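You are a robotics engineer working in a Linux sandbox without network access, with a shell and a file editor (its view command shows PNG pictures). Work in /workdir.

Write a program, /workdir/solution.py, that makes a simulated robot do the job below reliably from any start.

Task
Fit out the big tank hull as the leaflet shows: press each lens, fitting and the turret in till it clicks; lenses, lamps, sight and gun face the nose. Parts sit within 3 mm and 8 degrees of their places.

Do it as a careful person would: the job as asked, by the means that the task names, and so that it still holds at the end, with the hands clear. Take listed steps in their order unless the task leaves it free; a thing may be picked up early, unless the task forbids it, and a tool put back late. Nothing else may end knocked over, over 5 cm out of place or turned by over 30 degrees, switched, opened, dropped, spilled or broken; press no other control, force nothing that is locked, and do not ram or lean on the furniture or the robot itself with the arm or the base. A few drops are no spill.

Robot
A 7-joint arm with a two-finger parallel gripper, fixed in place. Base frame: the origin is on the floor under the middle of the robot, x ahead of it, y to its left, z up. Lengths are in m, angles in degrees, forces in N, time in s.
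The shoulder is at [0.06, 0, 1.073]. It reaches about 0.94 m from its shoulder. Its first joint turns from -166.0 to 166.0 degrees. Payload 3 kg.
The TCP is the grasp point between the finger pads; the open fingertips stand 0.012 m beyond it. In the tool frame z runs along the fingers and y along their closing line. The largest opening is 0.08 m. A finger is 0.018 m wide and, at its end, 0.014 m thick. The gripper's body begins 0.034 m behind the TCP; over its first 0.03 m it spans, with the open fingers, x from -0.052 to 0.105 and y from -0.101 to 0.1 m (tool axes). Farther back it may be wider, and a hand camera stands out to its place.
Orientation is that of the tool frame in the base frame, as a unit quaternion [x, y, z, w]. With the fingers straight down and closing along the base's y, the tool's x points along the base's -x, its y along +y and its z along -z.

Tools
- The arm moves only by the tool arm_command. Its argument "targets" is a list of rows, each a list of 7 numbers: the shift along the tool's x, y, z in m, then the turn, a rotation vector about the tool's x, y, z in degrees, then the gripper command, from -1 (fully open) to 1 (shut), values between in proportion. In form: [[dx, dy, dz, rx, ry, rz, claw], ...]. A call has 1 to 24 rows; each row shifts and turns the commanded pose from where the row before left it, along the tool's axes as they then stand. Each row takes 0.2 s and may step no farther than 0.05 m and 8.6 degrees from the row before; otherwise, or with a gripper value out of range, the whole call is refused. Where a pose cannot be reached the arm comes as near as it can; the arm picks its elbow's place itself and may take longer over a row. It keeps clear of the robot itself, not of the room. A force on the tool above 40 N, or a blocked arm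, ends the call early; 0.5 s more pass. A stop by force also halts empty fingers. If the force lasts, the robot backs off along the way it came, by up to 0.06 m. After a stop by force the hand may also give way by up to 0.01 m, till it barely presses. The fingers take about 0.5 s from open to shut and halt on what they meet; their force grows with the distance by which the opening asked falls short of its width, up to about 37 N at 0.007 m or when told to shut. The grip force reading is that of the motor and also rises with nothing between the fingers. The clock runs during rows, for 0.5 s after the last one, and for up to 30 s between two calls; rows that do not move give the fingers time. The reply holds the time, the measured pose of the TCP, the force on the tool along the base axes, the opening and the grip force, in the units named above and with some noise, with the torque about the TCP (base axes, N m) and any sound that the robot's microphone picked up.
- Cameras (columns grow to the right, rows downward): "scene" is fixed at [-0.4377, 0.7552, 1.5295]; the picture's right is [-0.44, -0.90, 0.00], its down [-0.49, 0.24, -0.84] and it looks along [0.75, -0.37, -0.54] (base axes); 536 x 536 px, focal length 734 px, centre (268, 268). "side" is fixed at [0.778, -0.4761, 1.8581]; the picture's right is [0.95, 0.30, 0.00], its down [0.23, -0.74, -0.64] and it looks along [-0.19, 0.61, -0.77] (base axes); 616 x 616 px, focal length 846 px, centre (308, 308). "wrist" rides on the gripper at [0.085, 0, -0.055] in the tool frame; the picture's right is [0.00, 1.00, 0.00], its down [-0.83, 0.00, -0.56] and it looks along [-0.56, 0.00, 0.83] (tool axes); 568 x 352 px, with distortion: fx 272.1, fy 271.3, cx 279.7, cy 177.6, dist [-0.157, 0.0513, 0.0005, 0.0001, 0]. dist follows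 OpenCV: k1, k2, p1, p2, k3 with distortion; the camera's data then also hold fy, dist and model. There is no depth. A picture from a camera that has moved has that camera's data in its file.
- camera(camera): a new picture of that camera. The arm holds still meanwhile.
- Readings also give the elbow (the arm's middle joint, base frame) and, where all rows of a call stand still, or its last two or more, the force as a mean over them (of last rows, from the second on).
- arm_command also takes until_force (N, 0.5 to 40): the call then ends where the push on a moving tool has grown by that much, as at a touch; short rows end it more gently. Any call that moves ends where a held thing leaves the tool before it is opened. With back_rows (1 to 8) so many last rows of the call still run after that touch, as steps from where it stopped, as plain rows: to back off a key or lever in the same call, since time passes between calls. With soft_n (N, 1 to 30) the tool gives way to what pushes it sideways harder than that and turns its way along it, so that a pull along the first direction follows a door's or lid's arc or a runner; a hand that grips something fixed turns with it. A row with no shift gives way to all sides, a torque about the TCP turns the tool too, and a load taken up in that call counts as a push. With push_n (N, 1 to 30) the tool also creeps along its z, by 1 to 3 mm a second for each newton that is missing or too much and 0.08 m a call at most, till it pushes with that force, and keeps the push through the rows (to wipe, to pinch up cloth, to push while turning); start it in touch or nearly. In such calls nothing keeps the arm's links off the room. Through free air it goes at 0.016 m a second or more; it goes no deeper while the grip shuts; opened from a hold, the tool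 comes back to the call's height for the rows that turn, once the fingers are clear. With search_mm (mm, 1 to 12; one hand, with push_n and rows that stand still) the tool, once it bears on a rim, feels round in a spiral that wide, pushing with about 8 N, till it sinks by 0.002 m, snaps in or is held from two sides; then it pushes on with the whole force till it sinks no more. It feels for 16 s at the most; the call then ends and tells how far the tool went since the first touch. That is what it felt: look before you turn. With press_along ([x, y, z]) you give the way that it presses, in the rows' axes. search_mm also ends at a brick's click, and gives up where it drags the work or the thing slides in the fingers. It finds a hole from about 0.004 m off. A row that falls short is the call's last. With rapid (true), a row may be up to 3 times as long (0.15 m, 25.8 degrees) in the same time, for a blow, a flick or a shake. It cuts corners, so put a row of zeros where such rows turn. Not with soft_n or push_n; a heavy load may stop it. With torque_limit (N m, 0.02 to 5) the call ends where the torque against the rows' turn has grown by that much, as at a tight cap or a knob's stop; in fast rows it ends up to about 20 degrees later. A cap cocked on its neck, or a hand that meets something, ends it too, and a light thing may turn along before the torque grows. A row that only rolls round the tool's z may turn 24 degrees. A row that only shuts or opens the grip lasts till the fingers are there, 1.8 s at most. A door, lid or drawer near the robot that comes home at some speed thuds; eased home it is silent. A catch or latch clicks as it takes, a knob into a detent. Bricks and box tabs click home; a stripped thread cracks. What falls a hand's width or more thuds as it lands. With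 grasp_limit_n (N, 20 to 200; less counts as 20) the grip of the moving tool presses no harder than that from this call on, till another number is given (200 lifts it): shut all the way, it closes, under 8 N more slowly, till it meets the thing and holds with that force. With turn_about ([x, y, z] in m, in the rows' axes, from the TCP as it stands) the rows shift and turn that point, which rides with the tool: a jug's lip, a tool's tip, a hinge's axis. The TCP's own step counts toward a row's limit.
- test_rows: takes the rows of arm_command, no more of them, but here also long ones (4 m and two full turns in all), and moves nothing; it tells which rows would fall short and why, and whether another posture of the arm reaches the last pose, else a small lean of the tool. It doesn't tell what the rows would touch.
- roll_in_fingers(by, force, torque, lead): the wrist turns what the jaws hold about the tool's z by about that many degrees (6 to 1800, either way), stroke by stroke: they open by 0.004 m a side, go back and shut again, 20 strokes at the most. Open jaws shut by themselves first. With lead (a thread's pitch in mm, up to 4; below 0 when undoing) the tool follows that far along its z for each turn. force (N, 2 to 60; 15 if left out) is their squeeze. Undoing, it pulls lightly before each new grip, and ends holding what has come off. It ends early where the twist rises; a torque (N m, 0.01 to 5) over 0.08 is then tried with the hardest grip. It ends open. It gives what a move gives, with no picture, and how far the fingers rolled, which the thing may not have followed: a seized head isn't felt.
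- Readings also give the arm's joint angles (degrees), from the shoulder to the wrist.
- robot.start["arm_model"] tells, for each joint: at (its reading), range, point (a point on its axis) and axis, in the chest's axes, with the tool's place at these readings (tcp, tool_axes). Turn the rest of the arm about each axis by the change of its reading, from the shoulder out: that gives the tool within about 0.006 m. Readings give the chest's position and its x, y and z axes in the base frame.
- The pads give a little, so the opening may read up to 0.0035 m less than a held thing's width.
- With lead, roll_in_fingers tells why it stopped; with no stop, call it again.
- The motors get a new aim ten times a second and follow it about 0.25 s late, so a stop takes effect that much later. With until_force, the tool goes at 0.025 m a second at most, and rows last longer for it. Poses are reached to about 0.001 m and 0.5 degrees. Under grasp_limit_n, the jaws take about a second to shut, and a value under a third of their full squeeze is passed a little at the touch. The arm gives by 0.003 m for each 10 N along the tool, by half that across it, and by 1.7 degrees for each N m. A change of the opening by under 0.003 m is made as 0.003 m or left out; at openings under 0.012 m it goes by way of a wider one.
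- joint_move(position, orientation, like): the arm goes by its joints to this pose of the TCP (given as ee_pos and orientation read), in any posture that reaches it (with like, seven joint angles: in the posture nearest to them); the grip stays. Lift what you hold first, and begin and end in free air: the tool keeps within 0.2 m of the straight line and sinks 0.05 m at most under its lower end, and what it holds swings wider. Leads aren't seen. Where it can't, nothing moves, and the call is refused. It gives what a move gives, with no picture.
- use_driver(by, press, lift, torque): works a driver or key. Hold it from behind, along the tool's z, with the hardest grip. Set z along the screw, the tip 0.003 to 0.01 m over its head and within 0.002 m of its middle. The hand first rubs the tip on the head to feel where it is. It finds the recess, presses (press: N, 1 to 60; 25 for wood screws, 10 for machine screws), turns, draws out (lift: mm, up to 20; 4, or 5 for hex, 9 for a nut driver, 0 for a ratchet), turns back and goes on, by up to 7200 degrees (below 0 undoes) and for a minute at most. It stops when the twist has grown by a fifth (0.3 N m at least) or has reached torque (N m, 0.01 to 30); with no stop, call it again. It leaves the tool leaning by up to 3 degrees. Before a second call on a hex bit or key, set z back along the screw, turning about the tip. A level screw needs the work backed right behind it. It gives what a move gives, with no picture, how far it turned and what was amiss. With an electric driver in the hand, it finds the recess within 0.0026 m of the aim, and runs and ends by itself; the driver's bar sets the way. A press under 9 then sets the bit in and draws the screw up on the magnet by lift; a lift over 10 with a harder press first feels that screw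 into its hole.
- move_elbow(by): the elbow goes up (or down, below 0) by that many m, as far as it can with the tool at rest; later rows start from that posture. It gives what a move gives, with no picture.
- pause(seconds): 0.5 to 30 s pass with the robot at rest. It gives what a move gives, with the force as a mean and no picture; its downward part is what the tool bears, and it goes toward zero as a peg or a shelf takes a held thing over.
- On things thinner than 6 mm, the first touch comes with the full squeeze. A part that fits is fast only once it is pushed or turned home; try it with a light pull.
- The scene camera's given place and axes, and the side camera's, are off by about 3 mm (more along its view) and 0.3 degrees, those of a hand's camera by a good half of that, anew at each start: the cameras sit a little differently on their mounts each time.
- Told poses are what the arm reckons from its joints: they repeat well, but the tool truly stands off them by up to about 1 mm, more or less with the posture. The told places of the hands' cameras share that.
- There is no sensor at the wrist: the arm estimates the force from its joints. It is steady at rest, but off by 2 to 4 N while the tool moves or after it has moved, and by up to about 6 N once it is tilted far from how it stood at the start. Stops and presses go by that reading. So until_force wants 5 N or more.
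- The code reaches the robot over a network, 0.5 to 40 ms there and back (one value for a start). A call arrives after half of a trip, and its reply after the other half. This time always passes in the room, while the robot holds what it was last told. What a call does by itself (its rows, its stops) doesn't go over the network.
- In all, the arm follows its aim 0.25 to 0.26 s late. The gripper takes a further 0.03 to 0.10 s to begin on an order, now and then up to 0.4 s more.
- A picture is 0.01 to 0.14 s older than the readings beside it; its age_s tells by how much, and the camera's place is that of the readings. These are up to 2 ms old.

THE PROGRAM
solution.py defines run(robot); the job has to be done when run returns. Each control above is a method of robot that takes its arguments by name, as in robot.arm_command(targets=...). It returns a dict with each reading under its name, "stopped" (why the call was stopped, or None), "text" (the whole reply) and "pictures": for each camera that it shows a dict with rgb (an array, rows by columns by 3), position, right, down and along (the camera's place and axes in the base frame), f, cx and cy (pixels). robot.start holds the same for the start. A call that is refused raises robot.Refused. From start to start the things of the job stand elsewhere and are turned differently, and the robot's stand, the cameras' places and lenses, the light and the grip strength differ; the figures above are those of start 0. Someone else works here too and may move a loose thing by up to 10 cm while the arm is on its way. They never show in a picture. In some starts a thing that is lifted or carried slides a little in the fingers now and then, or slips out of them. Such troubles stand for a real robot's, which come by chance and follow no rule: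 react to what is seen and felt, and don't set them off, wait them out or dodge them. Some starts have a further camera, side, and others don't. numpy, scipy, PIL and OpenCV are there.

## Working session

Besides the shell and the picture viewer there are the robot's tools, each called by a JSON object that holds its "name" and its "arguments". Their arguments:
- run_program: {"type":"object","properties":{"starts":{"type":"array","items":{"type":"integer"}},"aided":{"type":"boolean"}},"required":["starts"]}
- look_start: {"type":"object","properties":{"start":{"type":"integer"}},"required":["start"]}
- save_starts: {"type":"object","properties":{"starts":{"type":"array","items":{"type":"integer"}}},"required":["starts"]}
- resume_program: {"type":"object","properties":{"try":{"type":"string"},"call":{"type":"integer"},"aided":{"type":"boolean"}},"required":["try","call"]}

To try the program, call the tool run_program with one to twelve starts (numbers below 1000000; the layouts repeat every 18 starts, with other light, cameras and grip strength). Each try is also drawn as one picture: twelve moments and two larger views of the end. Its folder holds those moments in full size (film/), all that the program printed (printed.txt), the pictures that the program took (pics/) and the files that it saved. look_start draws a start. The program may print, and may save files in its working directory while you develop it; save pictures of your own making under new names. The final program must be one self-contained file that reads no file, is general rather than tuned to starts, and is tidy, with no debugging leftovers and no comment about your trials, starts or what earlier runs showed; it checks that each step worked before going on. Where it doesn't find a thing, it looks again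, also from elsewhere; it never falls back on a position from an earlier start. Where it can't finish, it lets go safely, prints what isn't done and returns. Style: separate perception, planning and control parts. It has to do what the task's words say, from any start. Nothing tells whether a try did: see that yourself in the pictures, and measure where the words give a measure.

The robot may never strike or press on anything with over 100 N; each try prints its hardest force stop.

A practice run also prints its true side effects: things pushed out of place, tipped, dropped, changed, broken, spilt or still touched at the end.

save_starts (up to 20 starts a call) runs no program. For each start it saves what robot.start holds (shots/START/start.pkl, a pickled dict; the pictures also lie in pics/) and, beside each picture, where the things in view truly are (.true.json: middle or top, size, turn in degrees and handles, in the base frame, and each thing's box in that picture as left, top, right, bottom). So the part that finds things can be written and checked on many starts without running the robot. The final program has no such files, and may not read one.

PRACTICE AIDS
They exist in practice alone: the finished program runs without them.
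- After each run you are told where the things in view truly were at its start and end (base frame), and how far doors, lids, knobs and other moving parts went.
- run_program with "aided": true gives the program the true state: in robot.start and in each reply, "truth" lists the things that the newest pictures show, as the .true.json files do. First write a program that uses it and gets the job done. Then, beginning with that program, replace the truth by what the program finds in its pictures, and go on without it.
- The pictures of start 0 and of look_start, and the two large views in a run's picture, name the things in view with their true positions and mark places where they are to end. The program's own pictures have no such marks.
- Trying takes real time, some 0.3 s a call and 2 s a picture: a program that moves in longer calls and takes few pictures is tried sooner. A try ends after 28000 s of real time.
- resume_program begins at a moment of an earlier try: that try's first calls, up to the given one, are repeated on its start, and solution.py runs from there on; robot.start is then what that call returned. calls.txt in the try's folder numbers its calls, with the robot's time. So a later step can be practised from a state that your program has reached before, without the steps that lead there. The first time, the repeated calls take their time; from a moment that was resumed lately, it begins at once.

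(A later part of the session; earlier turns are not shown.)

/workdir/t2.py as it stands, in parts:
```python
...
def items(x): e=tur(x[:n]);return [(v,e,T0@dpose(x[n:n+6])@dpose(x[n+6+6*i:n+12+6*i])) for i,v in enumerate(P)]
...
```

```bash
cd /workdir && cat src/20_edges.py src/25_colours.py
```

```text
# ======================================================================== perception: pictures and edge models

class Picture:
    """An image with its camera model. For the hand camera, tool and opening tell where the hand was."""

    def __init__(self, data, pose=None, tool=None, opening=0.08):
        self.rgb = np.asarray(data["rgb"], np.float32)
        if pose is None:
            axes = np.stack([data["right"], data["down"], data["along"]], axis=1)
            pose = make_pose(data["position"], Rotation.from_matrix(axes).as_matrix())
        self.pose, self.tool, self.opening = pose, tool, opening
        self.focal = np.array([data["f"], data.get("fy", data["f"])], float)
        self.centre = np.array([data["cx"], data["cy"]], float) - 0.5
        self.dist = np.asarray(data.get("dist", np.zeros(5)), float)
        self.size = np.array(self.rgb.shape[1::-1])

    @property
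    def eye(self):
        return self.pose[:3, 3]

    def _distort(self, x, y):
        k1, k2, p1, p2, k3 = self.dist
        r2 = x * x + y * y
        gain = 1 + r2 * (k1 + r2 * (k2 + r2 * k3))
        return (x * gain + 2 * p1 * x * y + p2 * (r2 + 2 * x * x),
                y * gain + p1 * (r2 + 2 * y * y) + 2 * p2 * x * y)

    def project(self, points):
        local = (points - self.eye) @ self.pose[:3, :3]
        depth = np.maximum(local[..., 2], 1e-3)
        x, y = self._distort(np.clip(local[..., 0] / depth, -3, 3), np.clip(local[..., 1] / depth, -3, 3))
        return np.stack([x, y], axis=-1) * self.focal + self.centre

    def rays(self, pixels):
        seen = (np.asarray(pixels, float) - self.centre) / self.focal
        ideal = seen.copy()
        for _ in range(15):
            ideal += seen - np.stack(self._distort(ideal[..., 0], ideal[..., 1]), axis=-1)
        return unit(np.concatenate([ideal, np.ones_like(ideal[..., :1])], axis=-1) @ self.pose[:3, :3].T)

    def on_level(self, pixels, height):
        rays = self.rays(pixels)
        return self.eye + rays * ((height - self.eye[2]) / np.minimum(rays[..., 2], -1e-3))[..., None]

    def inside(self, pixels, margin=3):
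        return np.all((pixels > margin) & (pixels < self.size - 1 - margin), axis=-1)

    def colours(self, pixels):
        flat = np.ascontiguousarray(pixels, np.float32).reshape(-1, 2)
        grid = np.resize(flat, (-(-len(flat) // 512) * 512, 2)).reshape(-1, 512, 2)
        found = cv2.remap(self.rgb, grid, None, cv2.INTER_CUBIC, borderMode=cv2.BORDER_REPLICATE)
        return found.reshape(-1, 3)[:len(flat)].reshape(pixels.shape[:-1] + (3,))

    def behind_fingers(self, points, margin=0.6 * MM):
        """Which points the fingers hide from the hand camera."""
        hidden = np.zeros(points.shape[:-1], bool)
        if self.tool is not None:
            to_tool = inverse(self.tool)
            eye, local = apply(to_tool, self.eye), apply(to_tool, points)
            for low, high in finger_boxes(self.opening):
                hidden |= sight_crosses_box(eye, local, low - margin, high + margin)
        return hidden

    def shows(self, points):
        return self.inside(self.project(points)) & ~self.behind_fingers(points)

    def open_view(self):
        """An image that is 0 where the fingers are, and 1 elsewhere."""
        view = np.ones(self.rgb.shape[:2], np.float32)
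        if self.tool is not None:
            for low, high in finger_boxes(self.opening):
                fill_outline(view, self.project(apply(self.tool, box_corners(*zip(low, high)))), 0.0)
        return view


def fill_outline(image, pixels, value):
    cv2.fillConvexPoly(image, cv2.convexHull(np.rint(np.clip(pixels, -2000, 2000)).astype(np.int32)), value)


def sight_crosses_box(eye, points, low, high):
    step = points - eye
    step = np.where(np.abs(step) < 1e-9, 1e-9, step)
    a, b = (low - eye) / step, (high - eye) / step
    enter, leave = np.minimum(a, b).max(axis=-1), np.maximum(a, b).min(axis=-1)
    return (enter < leave) & (enter < 1.0) & (leave > 0.0)


class Edges:
    """Short straight pieces of a thing's edges.

    faces holds the normals on both sides: a piece shows if one faces the eye, or, on a rounded
    surface (outline), if only one does. bright points to the lighter side where that is known.
    """

    def __init__(self):
        self.ends, self.faces = np.zeros((0, 2, 3)), np.zeros((0, 2, 3))
        self.bright, self.outline = np.zeros((0, 3)), np.zeros(0, bool)

    def add(self, a, b, faces=(Z, Z), bright=(0, 0, 0), outline=False, piece=4 * MM, trim=0.7 * MM):
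        a, b = np.asarray(a, float), np.asarray(b, float)
        a, b = a + trim * unit(b - a), b - trim * unit(b - a)
        count = max(1, round(np.linalg.norm(b - a) / piece))
        points = np.linspace(a, b, count + 1)
        self.ends = np.concatenate([self.ends, np.stack([points[:-1], points[1:]], axis=1)])
        self.faces = np.concatenate([self.faces, np.tile(unit(faces), (count, 1, 1))])
        self.bright = np.concatenate([self.bright, np.tile(bright, (count, 1))])
        self.outline = np.concatenate([self.outline, np.full(count, outline)])
        return self

    def join(self, other, pose):
        """Add another model's pieces, set at the pose."""
        self.ends = np.concatenate([self.ends, apply(pose, other.ends)])
        self.faces = np.concatenate([self.faces, other.faces @ pose[:3, :3].T])
        self.bright = np.concatenate([self.bright, other.bright @ pose[:3, :3].T])
        self.outline = np.concatenate([self.outline, other.outline])
        return self

    def showing(self, picture, pose, blocks=()):
        """Indices of the pieces that the picture can show; blocks are (pose, low, high) of things in the way."""
        ends = apply(pose, self.ends)
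        middle = ends.mean(axis=1)
        toward = unit(picture.eye - middle)
        facing = np.einsum("nfk,nk->nf", self.faces @ pose[:3, :3].T, toward)
        seen = np.where(self.outline, facing.prod(axis=1) < 0, facing.max(axis=1) > 0.08)
        seen &= np.abs((unit(ends[:, 1] - ends[:, 0]) * toward).sum(axis=1)) < 0.93
        seen &= picture.shows(ends).all(axis=1)
        for block_pose, low, high in blocks:
            back = inverse(block_pose)
            seen &= ~sight_crosses_box(apply(back, picture.eye), apply(back, middle), low, high)
        return np.flatnonzero(seen)


class EdgeScan:
    """How strong an edge the picture has at each offset across the pieces of a posed model."""

    STEP = 0.5

    def __init__(self, picture, edges, pose, reach, blocks=()):
        self.picture = picture
        self.index = edges.showing(picture, pose, blocks)
        ends = apply(pose, edges.ends[self.index])
        self.points = ends.mean(axis=1)
        self.pixels = picture.project(self.points)
        half = 0.5 * (picture.project(ends[:, 1]) - picture.project(ends[:, 0]))
        self.normal = unit(half)[:, ::-1] * [1, -1]
        self.offsets = np.arange(-reach, reach + 0.01, self.STEP)
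        if not len(self.index):
            self.strength = np.zeros((0, len(self.offsets)))
            return
        across = np.arange(-reach - self.STEP, reach + self.STEP + 0.01, self.STEP)
        along = np.linspace(-0.8, 0.8, 5)
        grid = (self.pixels[:, None, None] + across[None, :, None, None] * self.normal[:, None, None]
                + along[None, None, :, None] * half[:, None, None])
        profile = picture.colours(grid).mean(axis=2)
        level = profile.mean(axis=(1, 2), keepdims=True) + 40.0
        slope = (profile[:, 2:] - profile[:, :-2]) / (2 * self.STEP * level)
        bright = edges.bright[self.index] @ pose[:3, :3].T
        side = np.sign(((picture.project(self.points + MM * bright) - self.pixels) * self.normal).sum(axis=1))
        self.strength = np.where(side[:, None] == 0, np.sqrt((slope ** 2).mean(axis=2)),
                                 np.maximum(side[:, None] * slope.mean(axis=2), 0.0))

    def motion(self, moved_points):
        """Offsets across the pieces, in pixels, were their middles at moved_points."""
        return ((self.picture.project(moved_points) - self.pixels) * self.normal).sum(axis=-1)

    def peaks(self, width):
        """For each piece the offset and the strength of the best edge near it."""
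        s = self.strength
        is_peak = (s[:, 1:-1] >= s[:, :-2]) & (s[:, 1:-1] > s[:, 2:])
        merit = is_peak * clarity(s[:, 1:-1]) * np.exp(-0.5 * (self.offsets[1:-1] / width) ** 2)
        best, rows = merit.argmax(axis=1) + 1, np.arange(len(s))
        left, top, right = s[rows, best - 1], s[rows, best], s[rows, best + 1]
        fine = np.clip(0.5 * (right - left) / np.maximum(2 * top - left - right, 1e-9), -1, 1)
        return self.offsets[best] + self.STEP * fine, top * (merit[rows, best - 1] > 0)


def clarity(strength):
    """Edge strength squeezed to 0..1, so that faint edges count beside strong ones."""
    return strength / (strength + 0.04)


@dataclass
class Fit:
    pose: np.ndarray
    support: float      # share of the model's visible pieces that lie on an edge of the picture
    pieces: int


def fit_edges(pictures, edges, guess, spread, axes=np.eye(3), blocks=(), search=True):
    """The pose near guess that lays the model's edges on those of the pictures.

    spread holds how far off the guess may be: three shifts and three turns along the given axes.
    """
    spread = np.maximum(np.asarray(spread, float), 1e-7)
    random = np.random.default_rng(0)

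    def posed(state):
        change = state * spread
        return make_pose(guess[:3, 3] + axes @ change[:3], turn(axes @ change[3:], 1.0) @ guess[:3, :3])

    def scan(state, reach):
        pose = posed(state)
        scans = [EdgeScan(picture, edges, pose, reach, blocks) for picture in pictures]
        nudges = [posed(state + 0.01 * way) @ inverse(pose) for way in np.eye(6)]
        slopes = [np.stack([s.motion(apply(nudge, s.points)) / 0.01 for nudge in nudges], axis=1) for s in scans]
        return scans, np.concatenate(slopes)

    state = np.zeros(6)
    for scale in (1.0, 0.35) if search else ():
        _, slope = scan(state, 1.0)
        if len(slope) < 4:
            return Fit(guess, 0.0, 0)
        reach = float(np.clip(np.ceil(2.5 * scale * np.linalg.norm(slope, axis=1).max()), 3, 40))
        scans, slope = scan(state, reach)
        table = clarity(np.concatenate([s.strength for s in scans])).astype(np.float32)
        state = state + best_shift(table, slope / EdgeScan.STEP, state, scale, random)

    for width in (1.5, 1.0, 0.8, 0.8):
        scans, slope = scan(state, 3.0)
        if len(slope) < 4:
            return Fit(guess, 0.0, 0)
        offset, strength = map(np.concatenate, zip(*(s.peaks(width) for s in scans)))
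        step = np.zeros(6)
        for _ in range(4):
            miss = offset - slope @ step
            weight = clarity(strength) ** 2 / (1 + (miss / (0.5 * width)) ** 2) ** 2 / 0.3 ** 2
            step = np.linalg.solve((slope.T * weight) @ slope + np.eye(6), (slope.T * weight) @ offset - state)
        state = state + step
    on_edge = (np.abs(offset - slope @ step) < 0.8) & (strength > 0.015)
    return Fit(posed(state), float(on_edge.mean()), len(on_edge))


def best_shift(table, slope, state, scale, random):
    """Search, from coarse to fine, for the change of state that gathers most edge strength."""
    rows, middle = np.arange(len(table)), table.shape[1] // 2
    typical = max(float(np.median(np.linalg.norm(slope, axis=1))), 1e-3)
    seeds = np.zeros((1, 6))
    for radius in 1.2 * scale * 0.55 ** np.arange(6):
        blur = max(0.25 * radius * typical, 0.8)
        soft = cv2.GaussianBlur(table, (2 * int(3 * blur) + 1, 1), blur)
        tries = seeds[random.integers(len(seeds), size=1500)] + radius * random.normal(size=(1500, 6))
        tries = np.concatenate([seeds, tries])
        columns = np.clip(np.rint(tries @ slope.T).astype(int) + middle, 0, table.shape[1] - 1)
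        merit = soft[rows, columns].mean(axis=1) - 0.002 * ((state + tries) ** 2).sum(axis=1)
        seeds = tries[np.argsort(-merit)[:20]]
    return seeds[0]



# ======================================================================== perception: colours and painted models

# For each material: log(red/green), log(blue/green) and log(lightness) against the fingers' grey, then their spreads.
MATERIALS = {
    "tray": ((-0.36, 0.56, -0.40), (0.12, 0.12, 0.35)),
    "navy": ((-0.55, 0.65, -1.20), (0.25, 0.22, 0.22)),
    "foil": ((-1.20, 0.25, -0.50), (0.20, 0.30, 0.35)),
    "mat": ((-0.30, -0.18, -0.80), (0.06, 0.06, 0.50)),
    "olive": ((-0.13, -0.28, -0.95), (0.06, 0.09, 0.50)),
    "tan": ((0.09, -0.26, -0.40), (0.05, 0.08, 0.50)),
    "dark": ((0.02, -0.03, -1.45), (0.09, 0.10, 0.50)),
    "shade": ((-0.12, 0.22, -1.40), (0.12, 0.15, 0.35)),
    "white": ((0.01, -0.03, 0.15), (0.06, 0.07, 0.30)),
    "yellow": ((0.20, -0.75, 0.00), (0.10, 0.20, 0.30)),
    "red": ((0.72, -0.10, -0.80), (0.20, 0.20, 0.50)),
    "other": ((0.00, 0.00, -0.50), (0.60, 0.60, 1.20))}


def log_colour(rgb):
    red, green, blue = np.moveaxis(np.maximum(rgb, 0.0) + 4.0, -1, 0)
    return np.stack([np.log(red / green), np.log(blue / green), np.log((red + green + blue) / 3)], axis=-1)


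def reference_grey(picture):
    """The fingers' grey: seen directly by the hand camera, else judged from the white of table and walls."""
    if picture.tool is None:
        colours = log_colour(picture.rgb[::4, ::4]).reshape(-1, 3)
        return np.median(colours[colours[:, 2] >= np.percentile(colours[:, 2], 75)], axis=0) - [0.01, -0.03, 0.35]
    spots = [(10 * MM, side * (picture.opening / 2 + y * MM), z * MM)
             for side in (1, -1) for y, z in ((16, -16), (18, -20), (19, -24))]
    return log_colour(np.median(picture.colours(picture.project(apply(picture.tool, spots))), axis=0))


class Paint:
    """For each pixel of a picture, how likely it shows each material."""

    def __init__(self, picture):
        self.picture = picture
        colour = log_colour(cv2.GaussianBlur(picture.rgb, (0, 0), 0.6)) - reference_grey(picture)
        colour[..., 0] = np.maximum(colour[..., 0], -1.2)
        odds = np.stack([np.exp(-0.5 * (((colour - mean) / spread) ** 2).sum(axis=-1)) / np.prod(spread) + 1e-12
                         for mean, spread in MATERIALS.values()])
        self.shares = dict(zip(MATERIALS, (odds / odds.sum(axis=0)).astype(np.float32)))
        self.open_view = picture.open_view()

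    def of(self, materials):
        return sum((self.shares[name] for name in materials.split()), np.float32(0)) * self.open_view

    def at(self, materials, points):
        """The materials' share where the points show; zero outside the picture."""
        pixels = self.picture.project(points)
        columns, rows = np.moveaxis(np.clip(np.rint(pixels).astype(int), 0, self.picture.size - 1), -1, 0)
        return self.of(materials)[rows, columns] * self.picture.inside(pixels, 0)


class Patch:
    """A square of the picture round a point, coarsely sampled, on which a painted model is tried out."""

    SLACK, MARK_WEIGHT = 10, 2.0

    def __init__(self, paint, kind, point):
        self.picture, self.kind = paint.picture, kind
        self.cells = int(2.3 * kind.radius / kind.grain) + 8
        self.middle = self.picture.project(point)
        around = self.picture.project(point + kind.grain * np.concatenate([np.eye(3), -np.eye(3)]))
        self.cell = np.linalg.norm(around - self.middle, axis=1).max()
        side = self.cells + 2 * self.SLACK
        warp = np.column_stack([self.cell * np.eye(2), self.middle - self.cell * (side - 1) / 2])

        def sample(image):
            soft = cv2.GaussianBlur(image, (0, 0), 0.4 * self.cell) if self.cell > 1.5 else image
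            return cv2.warpAffine(soft, warp, (side, side), flags=cv2.INTER_LINEAR | cv2.WARP_INVERSE_MAP)

        own, maybe, seen = sample(paint.of(kind.own)), sample(paint.of(kind.maybe)), sample(paint.open_view)
        mark = sample(paint.of(kind.mark[0])) if kind.mark else np.zeros_like(own)
        self.gains = np.dstack([own + 0.1 * maybe, mark])
        self.costs = np.dstack([seen - 0.8 * maybe, seen, np.maximum(own, sample(paint.of("dark shade"))), mark])

    def _draw(self, pose, shapes):
        mask = np.zeros((2 * self.cells, 2 * self.cells), np.uint8)
        for corners in shapes:
            cells = (self.picture.project(apply(pose, corners)) - self.middle) / self.cell
            outline = cv2.convexHull(np.rint(16 * (2 * cells + self.cells - 0.5)).astype(np.int32))
            cv2.fillConvexPoly(mask, outline, 255, shift=4)
        return cv2.resize(mask, None, fx=0.5, fy=0.5, interpolation=cv2.INTER_AREA).astype(np.float32) / 255

    def overlaps(self, pose):
        """How well the posed model covers its materials, and nothing else (0 to 1), for each shift in cells."""
        body, mark = self._draw(pose, self.kind.solids), self._draw(pose, [])
        if self.kind.mark_facing(pose, self.picture.eye) > 0:
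            mark = np.minimum(self._draw(pose, [self.kind.mark[1]]), body)
        near = cv2.dilate(body, np.ones((11, 11)))
        plain, marked = body - mark, self.MARK_WEIGHT * mark
        ring, unmarked = near - cv2.dilate(body, np.ones((3, 3))), self.MARK_WEIGHT * near - marked
        gain = cv2.matchTemplate(self.gains, np.dstack([plain, marked]), cv2.TM_CCORR)
        cost = cv2.matchTemplate(self.costs, np.dstack([plain, marked, ring, unmarked]), cv2.TM_CCORR)
        return gain / np.maximum(cost, 0.5 * (plain + marked).sum() + 1e-6)

    def best_shift(self, pose):
        """The best overlap, and the pose shifted to it on its level."""
        overlaps = self.overlaps(pose)
        row, column = np.unravel_index(overlaps.argmax(), overlaps.shape)
        centre = apply(pose, self.kind.centre)
        pixel = self.picture.project(centre) + self.cell * (np.array([column, row]) - self.SLACK)
        return float(overlaps.max()), shifted(pose, self.picture.on_level(pixel, centre[2]) - centre)


def overlap(paint, kind, pose):
    """How well the kind, at this pose, matches the picture's colours."""
    near = slice(Patch.SLACK - 1, Patch.SLACK + 2)
    return float(Patch(paint, kind, apply(pose, kind.centre)).overlaps(pose)[near, near].max())
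```

```bash
cd /workdir && grep -v "^    p\|  hull\|stock\|eased" runs/023_start107/log.txt | cut -c1-170 | sed -n 1,75p
```

```text
seek hull 0.927 [0.622 0.342 0.743] -41.2
floor 741.5 [0.795 0.199 0.743] [0.478 0.479 0.743]
lens [679.5 158.2 745.3] (1, 0.016, 0)
  close look 0.564 0.678 0.126 [680.1 157.9 745.2] -45.1 [13.3 36.7 0.9 106.5 -1.0 36.4 -30.2]
  gripped 15.1 [0.828 0.140 0.448] [0.081 0.405 -0.171] [-0.1 1.8 -2.5]
  inhand 0.65 0 0.65
  lined up 1.57 0.288 [25.0 31.9 2.4 113.2 -2.1 35.0 -20.0]
  ! None snap
  pressed True [-0.082 0.653 -0.824]
lens [443.0 389.3 745.4] (0, 0.016, 0)
  close look 0.491 0.69 0.302 [443.3 389.9 745.4] -45.7 [40.4 25.1 4.8 127.7 -4.6 27.3 4.8]
  gripped 15.1 [0.363 0.091 -0.934] [-0.425 -0.173 0.277] [-1.400 0.200 -1.000]
DROP lens 1 6
SETBACK the lens has moved in the fingers
LOST at [504.7 352.8 789.4]
  identify lens 0.67:121 0.56:90 0.52:90 0.47:90 0.44:90
INSPECT lens True 0.674 [463.0 440.6 750.0] [0.079 0.856 -0.510]
lens [462.5 434.6 753.6] (114, 0.016, 42)
  staging lens [442.5 435.2 751.0] [0.079 0.856 -0.510] [0.071 0.770 0.634]
  close look 0.859 0.208 0.898 [462.3 434.6 753.6] 176 [52.4 59.3 5.6 65.5 -23.1 94.3 -21.3]
  gripped 14.8 [0.374 -0.463 -0.808] [0.488 -0.146 0.150] [1.0 2.2 -1.2]
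  ! stopped in row 18: the force on the tool changed by as much as was asked; the commanded pose now lies on the row's line, as far along as the tool got None
  set down [0.3 -0.4 -1.7] [-0.398 0.051 0.009] [-1.0 1.9 -2.1]
  identify lens 0.73:121 0.53:90 0.51:90 0.51:90 0.52:180
INSPECT lens True 0.731 [443.3 452.3 750.2] [0.074 0.857 -0.510]
lens [442.7 446.3 753.8] (56, 0.016, 42)
  staging lens [442.3 446.8 752.6] [0.074 0.857 -0.510] [-0.498 0.592 0.634]
  close look 0.857 0.14 0.0467 [442.7 446.4 753.8] 175 [54.0 59.3 5.6 66.0 -21.9 94.0 -20.0]
  gripped 14.8 [0.001 0.202 -0.329] [0.031 0.225 0.210] [0.100 1.500 1.400]
  set down [0.4 1.0 -1.9] [-0.269 -0.078 -0.203] [0.5 0.1 -4.0]
  identify lens 0.61:121 0.48:90 0.47:90 0.49:121 0.46:90
INSPECT lens True 0.611 [431.7 458.8 750.2] [-0.576 0.638 -0.510]
lens [435.7 454.3 753.8] (56, 0.016, 26)
  staging lens [455.1 454.4 754.4] [-0.576 0.638 -0.510] [-0.773 0.040 0.634]
  close look 0.33 1.58 0.216 [434.5 455.4 753.7] -138 [95.8 43.3 -39.1 111.3 2.6 42.1 109.0]
  gripped 14.8 [0.289 0.114 -0.020] [-0.213 -0.083 0.238] [0.500 1.500 0.400]
  set down [-0.8 -0.1 -2.4] [-0.179 0.130 0.326] [-2.8 0.3 -4.5]
  identify lens 0.50:121 0.42:121 0.39:90 0.39:90 0.40:121
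INSPECT lens True 0.501 [436.6 454.4 750.7] [-0.858 0.052 -0.510]
lens [442.6 454.1 754.3] (52, 0.016, 26)
  staging lens [442.1 453.7 754.4] [-0.858 0.052 -0.510] [-0.579 -0.513 0.634]
  close look 0.453 1.4 0.0896 [441.2 454.5 754.2] -93.4 [105.7 42.6 -45.6 128.5 20.7 11.4 54.8]
  gripped 14.8 [-0.037 0.653 0.278] [0.030 -0.017 -0.073] [-0.1 1.7 0.7]
  set down [-0.2 0.2 -2.3] [-0.250 -0.262 -0.067] [-1.5 0.6 -1.7]
  identify lens 0.37:121 0.35:90 0.35:90 0.35:90 0.36:121
INSPECT lens False 0.125 [434.8 449.6 754.0] [-0.574 -0.519 0.634]
  identify lens 0.43:90 0.38:121 0.38:121 0.36:90 0.36:121
INSPECT lens False 0.757 [424.6 446.6 750.9] [-0.690 0.724 0.000]
  identify lens 0.34:90 0.34:121 0.32:180 0.28:90 0.28:121
INSPECT lens False 0.457 [414.6 451.5 752.3] [-0.000 -0.000 -1.000]
  identify lens 0.40:90 0.39:90 0.36:90 0.36:121 0.33:90
INSPECT lens False 0.542 [431.7 438.1 752.3] [0.000 -0.000 1.000]
SETBACK no loose lens was found
lamp [726.7 119.6 745.3] (2, 0.014, 0)
  close look 0.851 0.354 0.398 [726.4 119.7 745.4] -29.2 [25.3 43.6 -16.8 96.0 17.0 43.0 -60.6]
  gripped 13 [-0.213 0.222 0.166] [-0.058 0.099 -0.078] [0.6 0.5 -1.6]
  inhand 0.542 0 0.542
  lined up 0.73 0.163 [43.1 29.4 -18.6 117.2 16.4 35.5 -35.6]
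  ! None snap
  pressed True [0.192 0.154 -0.361]
lamp [394.8 446.5 745.5] (1, 0.014, 0)
  close look 0.823 0.643 0.0443 [394.3 446.1 745.5] -57.3 [71.7 28.0 -17.6 124.2 16.7 30.2 9.3]
  gripped 13 [0.043 -0.141 -0.008] [0.032 -0.110 -0.319] [0.000 0.200 -1.400]
  inhand 0.555 0 0.555
  lined up 0.559 0.171 [53.5 25.1 -19.7 124.8 16.1 31.7 -26.6]
  ! None snap
  pressed True [0.117 -0.342 -0.149]
locker [719.1 215.7 744.7] (3, 0.0362, 0)
  close look 0.733 1.81 1.04 [720.6 214.8 744.6] 136 [45.7 51.3 -33.7 89.6 34.5 50.0 41.6]
  gripped 34.9 [0.174 0.572 0.001] [-0.319 0.128 -0.220] [-0.3 0.1 -2.0]
  inhand 0.565 0 0.565
  lined up 0.323 0.233 [56.7 45.0 -34.2 96.8 32.2 48.2 50.0]
  ! None snap
  pressed True [-0.048 -0.152 -0.629]
locker [503.2 442.7 744.5] (3, 0.0362, 0)
```

```bash
cd /workdir && cat h_slip.py devlog.py build.sh; cat summ.py; ls runs/023_start107 runs/023_start107/film
```

```text
def run(robot):
    job=Job(robot);arm=job.arm
    rng=np.random.default_rng(int(abs(robot.start['ee_pos'][0])*1e6)+int(robot.start['pictures']['wrist']['rgb'].sum())%1000)
    todo={k:1 for k in rng.choice(['lens','lamp','locker','grille','drum','cupola','sight'],4,replace=False)}
    line_up=job.line_up
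    def slipping(slot,turned):
        if todo.get(slot.kind.name) and (len(job.bench.free_slots(slot.kind))==1 or rng.random()<.5):
            todo[slot.kind.name]=0
            goal=job.plan.lifted(job.load.tool_for(job.bench.seat(slot)@turned),job.load)
            rows=[];last=arm.tool
            for g in job.plan.route(arm.tool,goal,job.load):
                d,a=difference(last,g);c=int(np.ceil(max(d/.045,a/8)-1e-6))
                P=[last]+[between(last,g,(i+1)/c) for i in range(c)]
                rows+=[[*(inverse(x)@y)[:3,3],*turn_vector((inverse(x)@y)[:3,:3])] for x,y in zip(P,P[1:])];last=g
            rows=rows[:23];k=rng.integers(1,len(rows));op=1-(job.load.width+.006)/.04
            arm._read(robot.arm_command(targets=[[*map(float,x),1.0 if i<k else op] for i,x in enumerate(rows)]+[[0,0,0,0,0,0,op]]))
            arm.set_opening(0.0);log('DROP',slot.kind.name,k,len(rows))
        return line_up(slot,turned)
    job.line_up=slipping
    import builtins
    globals()['print']=lambda *a: builtins.print(*a) if a[0]!='Setback:' else None
    job.run()


def log(*a):
    def f(x):
        if isinstance(x,(float,np.floating)): return '%.3g'%x
        if isinstance(x,np.ndarray): return '['+' '.join('%.1f'%v if abs(x).max()>1.5 else '%.3f'%v for v in x.ravel())+']'
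        return str(x)
    with open('log.txt','a') as o: o.write(' '.join(map(f,a))+'\n')


def dump(tag,picture,**kw):
    import pickle
    with open('dump.pkl','ab') as o: pickle.dump((tag,picture.rgb.astype(np.uint8),{k:v for k,v in vars(picture).items() if k!='rgb'},kw),o)
#!/bin/bash
cd /workdir; cat src/*.py devlog.py > lib.py; cat lib.py "$@" > solution.py
import sys,re,glob
num=lambda l:[float(x) for x in re.findall(r'-?\d+\.?\d*(?:e-?\d+)?',l)]
for f in sorted(glob.glob('runs/%s*/log.txt'%sys.argv[1])):
    out=[];last=None;kind=''
    for l in open(f):
        t=l.split()
        if l.startswith('floor'): out.append('z'+t[1])
        elif re.match(r'[a-z]+ \[',l): kind=t[0][:3]
        elif l.startswith('    p'): last=num(l)
        elif t[0]=='pressed':
            v=num(l);F=sum(x*x for x in last[6:9])**.5
            if t[1]=='False' or F>25 or max(map(abs,v))>1.6: out.append('%s %s F%.0f (%.1f %.1f %.1f)'%(kind,t[1][0],F,*v))
        elif t[0]=='inhand':
            v=num(l)
            if v[0]<.3 or abs(v[1])>=3: out.append('%s inhand %s'%(kind,v))
        elif 0:
            v=num(l)
            if v[-3]>1.8 and v[-1]>v[-2]: out.append('%s inhand m%.1f %.2f/%.2f (%.1f %.1f %.0f)'%(kind,v[-3],v[-2],v[-1],v[10],v[12],v[14]))
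        elif t[0]=='hull' and (float(t[1])<.64 or max(map(abs,num(l)[2:5]))>2.5): out.append(kind+' '+l.strip())
        elif t[0]=='INSPECT': out.append('I %s %s %s z%s'%(t[1][:3],t[2][0],t[3],l.strip().split()[-1][:-1]))
        elif t[0]=='DROP': out.append('\n   DROP '+t[1])
        elif t[0] in('THUMB','SLID','SETBACK','staging','LOST') or (t[0]=='!' and 'snap' not in l and 'as much as was asked' not in l) or (t[0]=='seek' and kind): out.append(kind+' '+(t[0] if t[0]=='staging' else l.strip()[:70]))
    print(f.split('/')[1][4:],' | '.join(out))
runs/023_start107:
calls.txt
dump.pkl
film
film.png
log.txt
pics
printed.txt
solution.py

runs/023_start107/film:
00_0s.png
01_38s.png
02_74s.png
03_100s.png
04_158s.png
05_229s.png
06_334s.png
07_479s.png
08_662s.png
09_776s.png
10_910s.png
11_1042s.png
```

```bash
cd /workdir && grep -v "^    p\|  hull\|stock\|eased" runs/023_start107/log.txt | cut -c1-170 | sed -n 76,104p; grep -v "^    p\|  hull\|stock\|eased" runs/023_start102/log.txt | cut -c1-150 | grep -A34 "DROP cupola"
```

```text
  close look 0.797 1.36 0.0516 [504.6 442.4 744.6] 135 [44.9 35.0 0.1 109.5 -0.2 35.6 -89.7]
  gripped 34.9 [0.687 0.361 -0.410] [0.132 0.317 -0.114] [0.200 0.400 -1.000]
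DROP locker 10 23
SETBACK the locker has moved in the fingers
LOST at [543.7 408.6 789.4]
  identify locker 0.70:90 0.70:90 0.63:0 0.60:180 0.29:90
INSPECT locker True 0.705 [503.3 439.0 751.8] [0.968 0.250 0.000]
locker [496.6 437.3 751.8] (78, 0.0139, 0)
  staging locker [476.6 437.3 751.5] [0.968 0.250 0.000] [0.968 0.250 0.000]
  close look 0.649 0.384 0.323 [496.7 436.9 751.8] -25.3 [52.8 35.3 -8.2 110.2 8.6 34.9 -64.8]
  gripped 13 [-0.958 -0.023 0.403] [-0.482 -0.063 -0.178] [0.2 1.6 -0.2]
  ! stopped in row 17: the force on the tool changed by as much as was asked; the commanded pose now lies on the row's line, as far along as the tool got None
  set down [0.700 -0.329 0.367] [0.070 0.153 0.072] [-0.9 2.2 0.1]
  identify locker 0.70:0 0.70:90 0.69:90 0.67:180 0.27:90
INSPECT locker True 0.702 [483.0 439.4 750.1] [-0.000 -0.000 1.000]
locker [483.0 439.4 743.1] (1, 0.0121, 0)
  close look 0.448 0.877 2.92 [483.9 439.4 743.1] 11.3 [53.4 33.4 -7.3 113.3 7.7 33.9 -63.0]
  gripped 13 [0.116 -0.179 -0.378] [-0.411 0.041 -0.309] [0.7 0.6 -3.0]
  inhand 0.354 0 0.354
  lined up 0.455 0.269 [52.8 35.6 -18.3 106.1 16.4 40.4 -23.8]
  pressed False [0.232 -0.432 0.024]
  THUMB locker False [-0.481 0.204 1.172]
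grille [774.9 268.3 744.6] (1, 0.0262, 0)
  close look 0.911 1.32 0.0233 [773.7 268.9 744.6] 145 [30.6 59.6 -15.8 65.8 16.5 57.0 -41.6]
  gripped 24.8 [0.282 0.678 -0.605] [-0.000 0.000 0.255] [0.1 0.0 -1.6]
  inhand 0.733 0 0.733
  lined up 0.53 0.135 [45.4 47.8 -18.4 84.3 17.5 50.4 -27.3]
  ! None snap
  pressed True [0.248 1.067 -0.939]
DROP cupola 2 10
SETBACK the cupola has moved in the fingers
LOST at [524.4 506.6 793.8]
cupola [743.8 439.6 741.7] None
SETBACK no grasp suits the cupola
  identify cupola 0.32:90 0.28:90 0.25:0 0.25:90 0.25:90
INSPECT cupola False 0.121 [747.9 436.5 747.5] [0.000 -0.000 1.000]
  identify cupola 0.53:91 0.48:16 0.48:93 0.47:98 0.45:93
INSPECT cupola True 0.527 [594.2 454.2 797.9] [0.841 0.541 -0.022]
cupola [589.4 451.1 798.0] (118, 0.0157, 35)
  staging cupola [569.4 491.1 751.3] [0.841 0.541 -0.022] [0.212 0.977 -0.022]
  close look 0.423 4.29 3.87 [591.4 447.3 798.0] 119 [61.4 61.1 -19.1 57.9 -12.6 82.2 -54.7]
SETBACK the cupola needs another grasp
cupola [591.4 447.3 798.0] None
SETBACK no grasp suits the cupola
  identify cupola 0.51:94 0.47:18 0.47:12 0.47:13 0.50:92
INSPECT cupola True 0.513 [586.8 447.9 798.3] [0.589 -0.805 -0.072]
cupola [455.3 590.2 745.3] (0, 0.019, 0)
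  close look 0.708 3.39 1.41e-14 [458.6 589.3 745.4] -6 [71.8 50.0 -19.4 85.4 20.1 47.9 6.8]
  gripped 18.2 [0.059 0.038 -0.401] [0.038 -0.108 -0.153] [-0.600 -0.500 1.300]
  inhand 0.384 0 0.384
  lined up 0.674 0.0898 [56.4 42.7 -24.7 94.5 22.9 47.8 -7.7]
  pressed False [-0.0 0.6 3.2]
  THUMB cupola False [0.5 -0.3 7.0]
cupola [583.4 452.6 798.7] None
SETBACK no grasp suits the cupola
  identify cupola 0.50:17 0.53:92 0.51:87 0.49:92 0.45:97
INSPECT cupola True 0.496 [594.0 450.7 797.5] [0.035 -0.289 0.957]
cupola [593.8 452.3 792.0] None
SETBACK no grasp suits the cupola
  identify cupola 0.52:16 0.55:90 0.48:18 0.47:86 0.50:170
INSPECT cupola True 0.523 [593.3 452.8 795.0] [0.227 -0.168 0.959]
cupola [592.0 453.8 789.5] None
SETBACK no grasp suits the cupola
  identify cupola 0.58:97 0.57:96 0.52:90 0.51:97 0.50:91
```

```bash
cd /workdir && for r in 017 018 019 020 021 022 023; do for f in runs/${r}_*/log.txt; do awk -v f=$f '/^[a-z]+ \[/{k=$1} /pressed False|THUMB/{print f, k, $0}' $f; done; done | cut -c6-120; cat runs/0{17,19,20,22,23}_*/log.txt | awk '/^[a-z]+ \[/{k=$1; w=$(NF-1)} /gripped/{print k, w, $2}' | tr -d ',' | python -c "
import sys,collections,numpy as np
D=collections.defaultdict(list)
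for l in sys.stdin:
    t=l.split()
    try: D[(t[0],round(float(t[1])*1e3,1))].append(float(t[2])-float(t[1])*1e3)
    except: pass
for k,v in sorted(D.items()):
    if len(v)>2: print(k,len(v),np.round(np.percentile(v,[0,10,50,90,100]),1))"
```

```text
017_start62/log.txt turret   pressed False [-4.6 -4.0 5.7]
017_start62/log.txt turret   THUMB True [-0.0 0.9 3.5]
017_start67/log.txt sight   pressed False [-0.8 -0.7 -2.0]
017_start67/log.txt sight   THUMB False [1.306 0.521 0.606]
019_start74/log.txt turret   pressed False [1.4 -4.4 6.9]
019_start74/log.txt turret   pressed False [-0.6 1.2 8.0]
019_start74/log.txt turret   pressed False [0.1 -3.4 6.6]
019_start76/log.txt turret   THUMB False [0.1 0.0 3.9]
020_start101/log.txt turret   THUMB turret False [-0.414 0.490 -0.052]
020_start101/log.txt turret   THUMB grille False [0.819 -1.485 0.264]
020_start101/log.txt turret   THUMB grille False [-1.085 1.114 0.522]
020_start101/log.txt turret   THUMB locker True [0.368 -0.075 -0.237]
020_start101/log.txt turret   THUMB locker False [0.860 -0.583 0.557]
020_start101/log.txt turret   THUMB lens False [0.8 -1.7 -0.4]
020_start101/log.txt turret   THUMB lens False [0.044 -0.752 -0.014]
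020_start102/log.txt grille   pressed False [0.408 0.075 -0.052]
020_start102/log.txt grille   THUMB grille True [0.195 0.885 0.059]
023_start102/log.txt cupola   pressed False [-0.0 0.6 3.2]
023_start102/log.txt cupola   THUMB cupola False [0.5 -0.3 7.0]
023_start107/log.txt locker   pressed False [0.232 -0.432 0.024]
023_start107/log.txt locker   THUMB locker False [-0.481 0.204 1.172]
('cupola', 19.0) 56 [-3.  -1.3 -1.1 -0.9 -0.6]
('drum', 16.9) 53 [-1.2 -1.1 -0.9 -0.8 -0.7]
('drum', 30.4) 52 [-1.5 -1.4 -1.2 -1.1 -1. ]
('grille', 26.2) 63 [-1.6 -1.4 -1.  -0.9 -0.8]
('grille', 32.2) 15 [-1.2 -1.2 -1.1 -1.  -0.9]
('lamp', 14.0) 68 [-1.1 -1.  -0.9 -0.7 -0.7]
('lens', 16.0) 72 [-1.2 -1.1 -0.9 -0.7 -0.6]
('locker', 12.1) 59 [-1.2 -1.1 -0.9 -0.8  0.9]
('locker', 36.2) 22 [-1.3 -1.3 -1.1 -0.9 -0.9]
('sight', 14.1) 41 [-1.1 -1.1 -0.9 -0.8 -0.8]
('turret', 54.5) 46 [-0.9 -0.7 -0.5 -0.2  0. ]awk: fatal: cannot open file `runs/018_*/log.txt' for reading: No such file or directory
```

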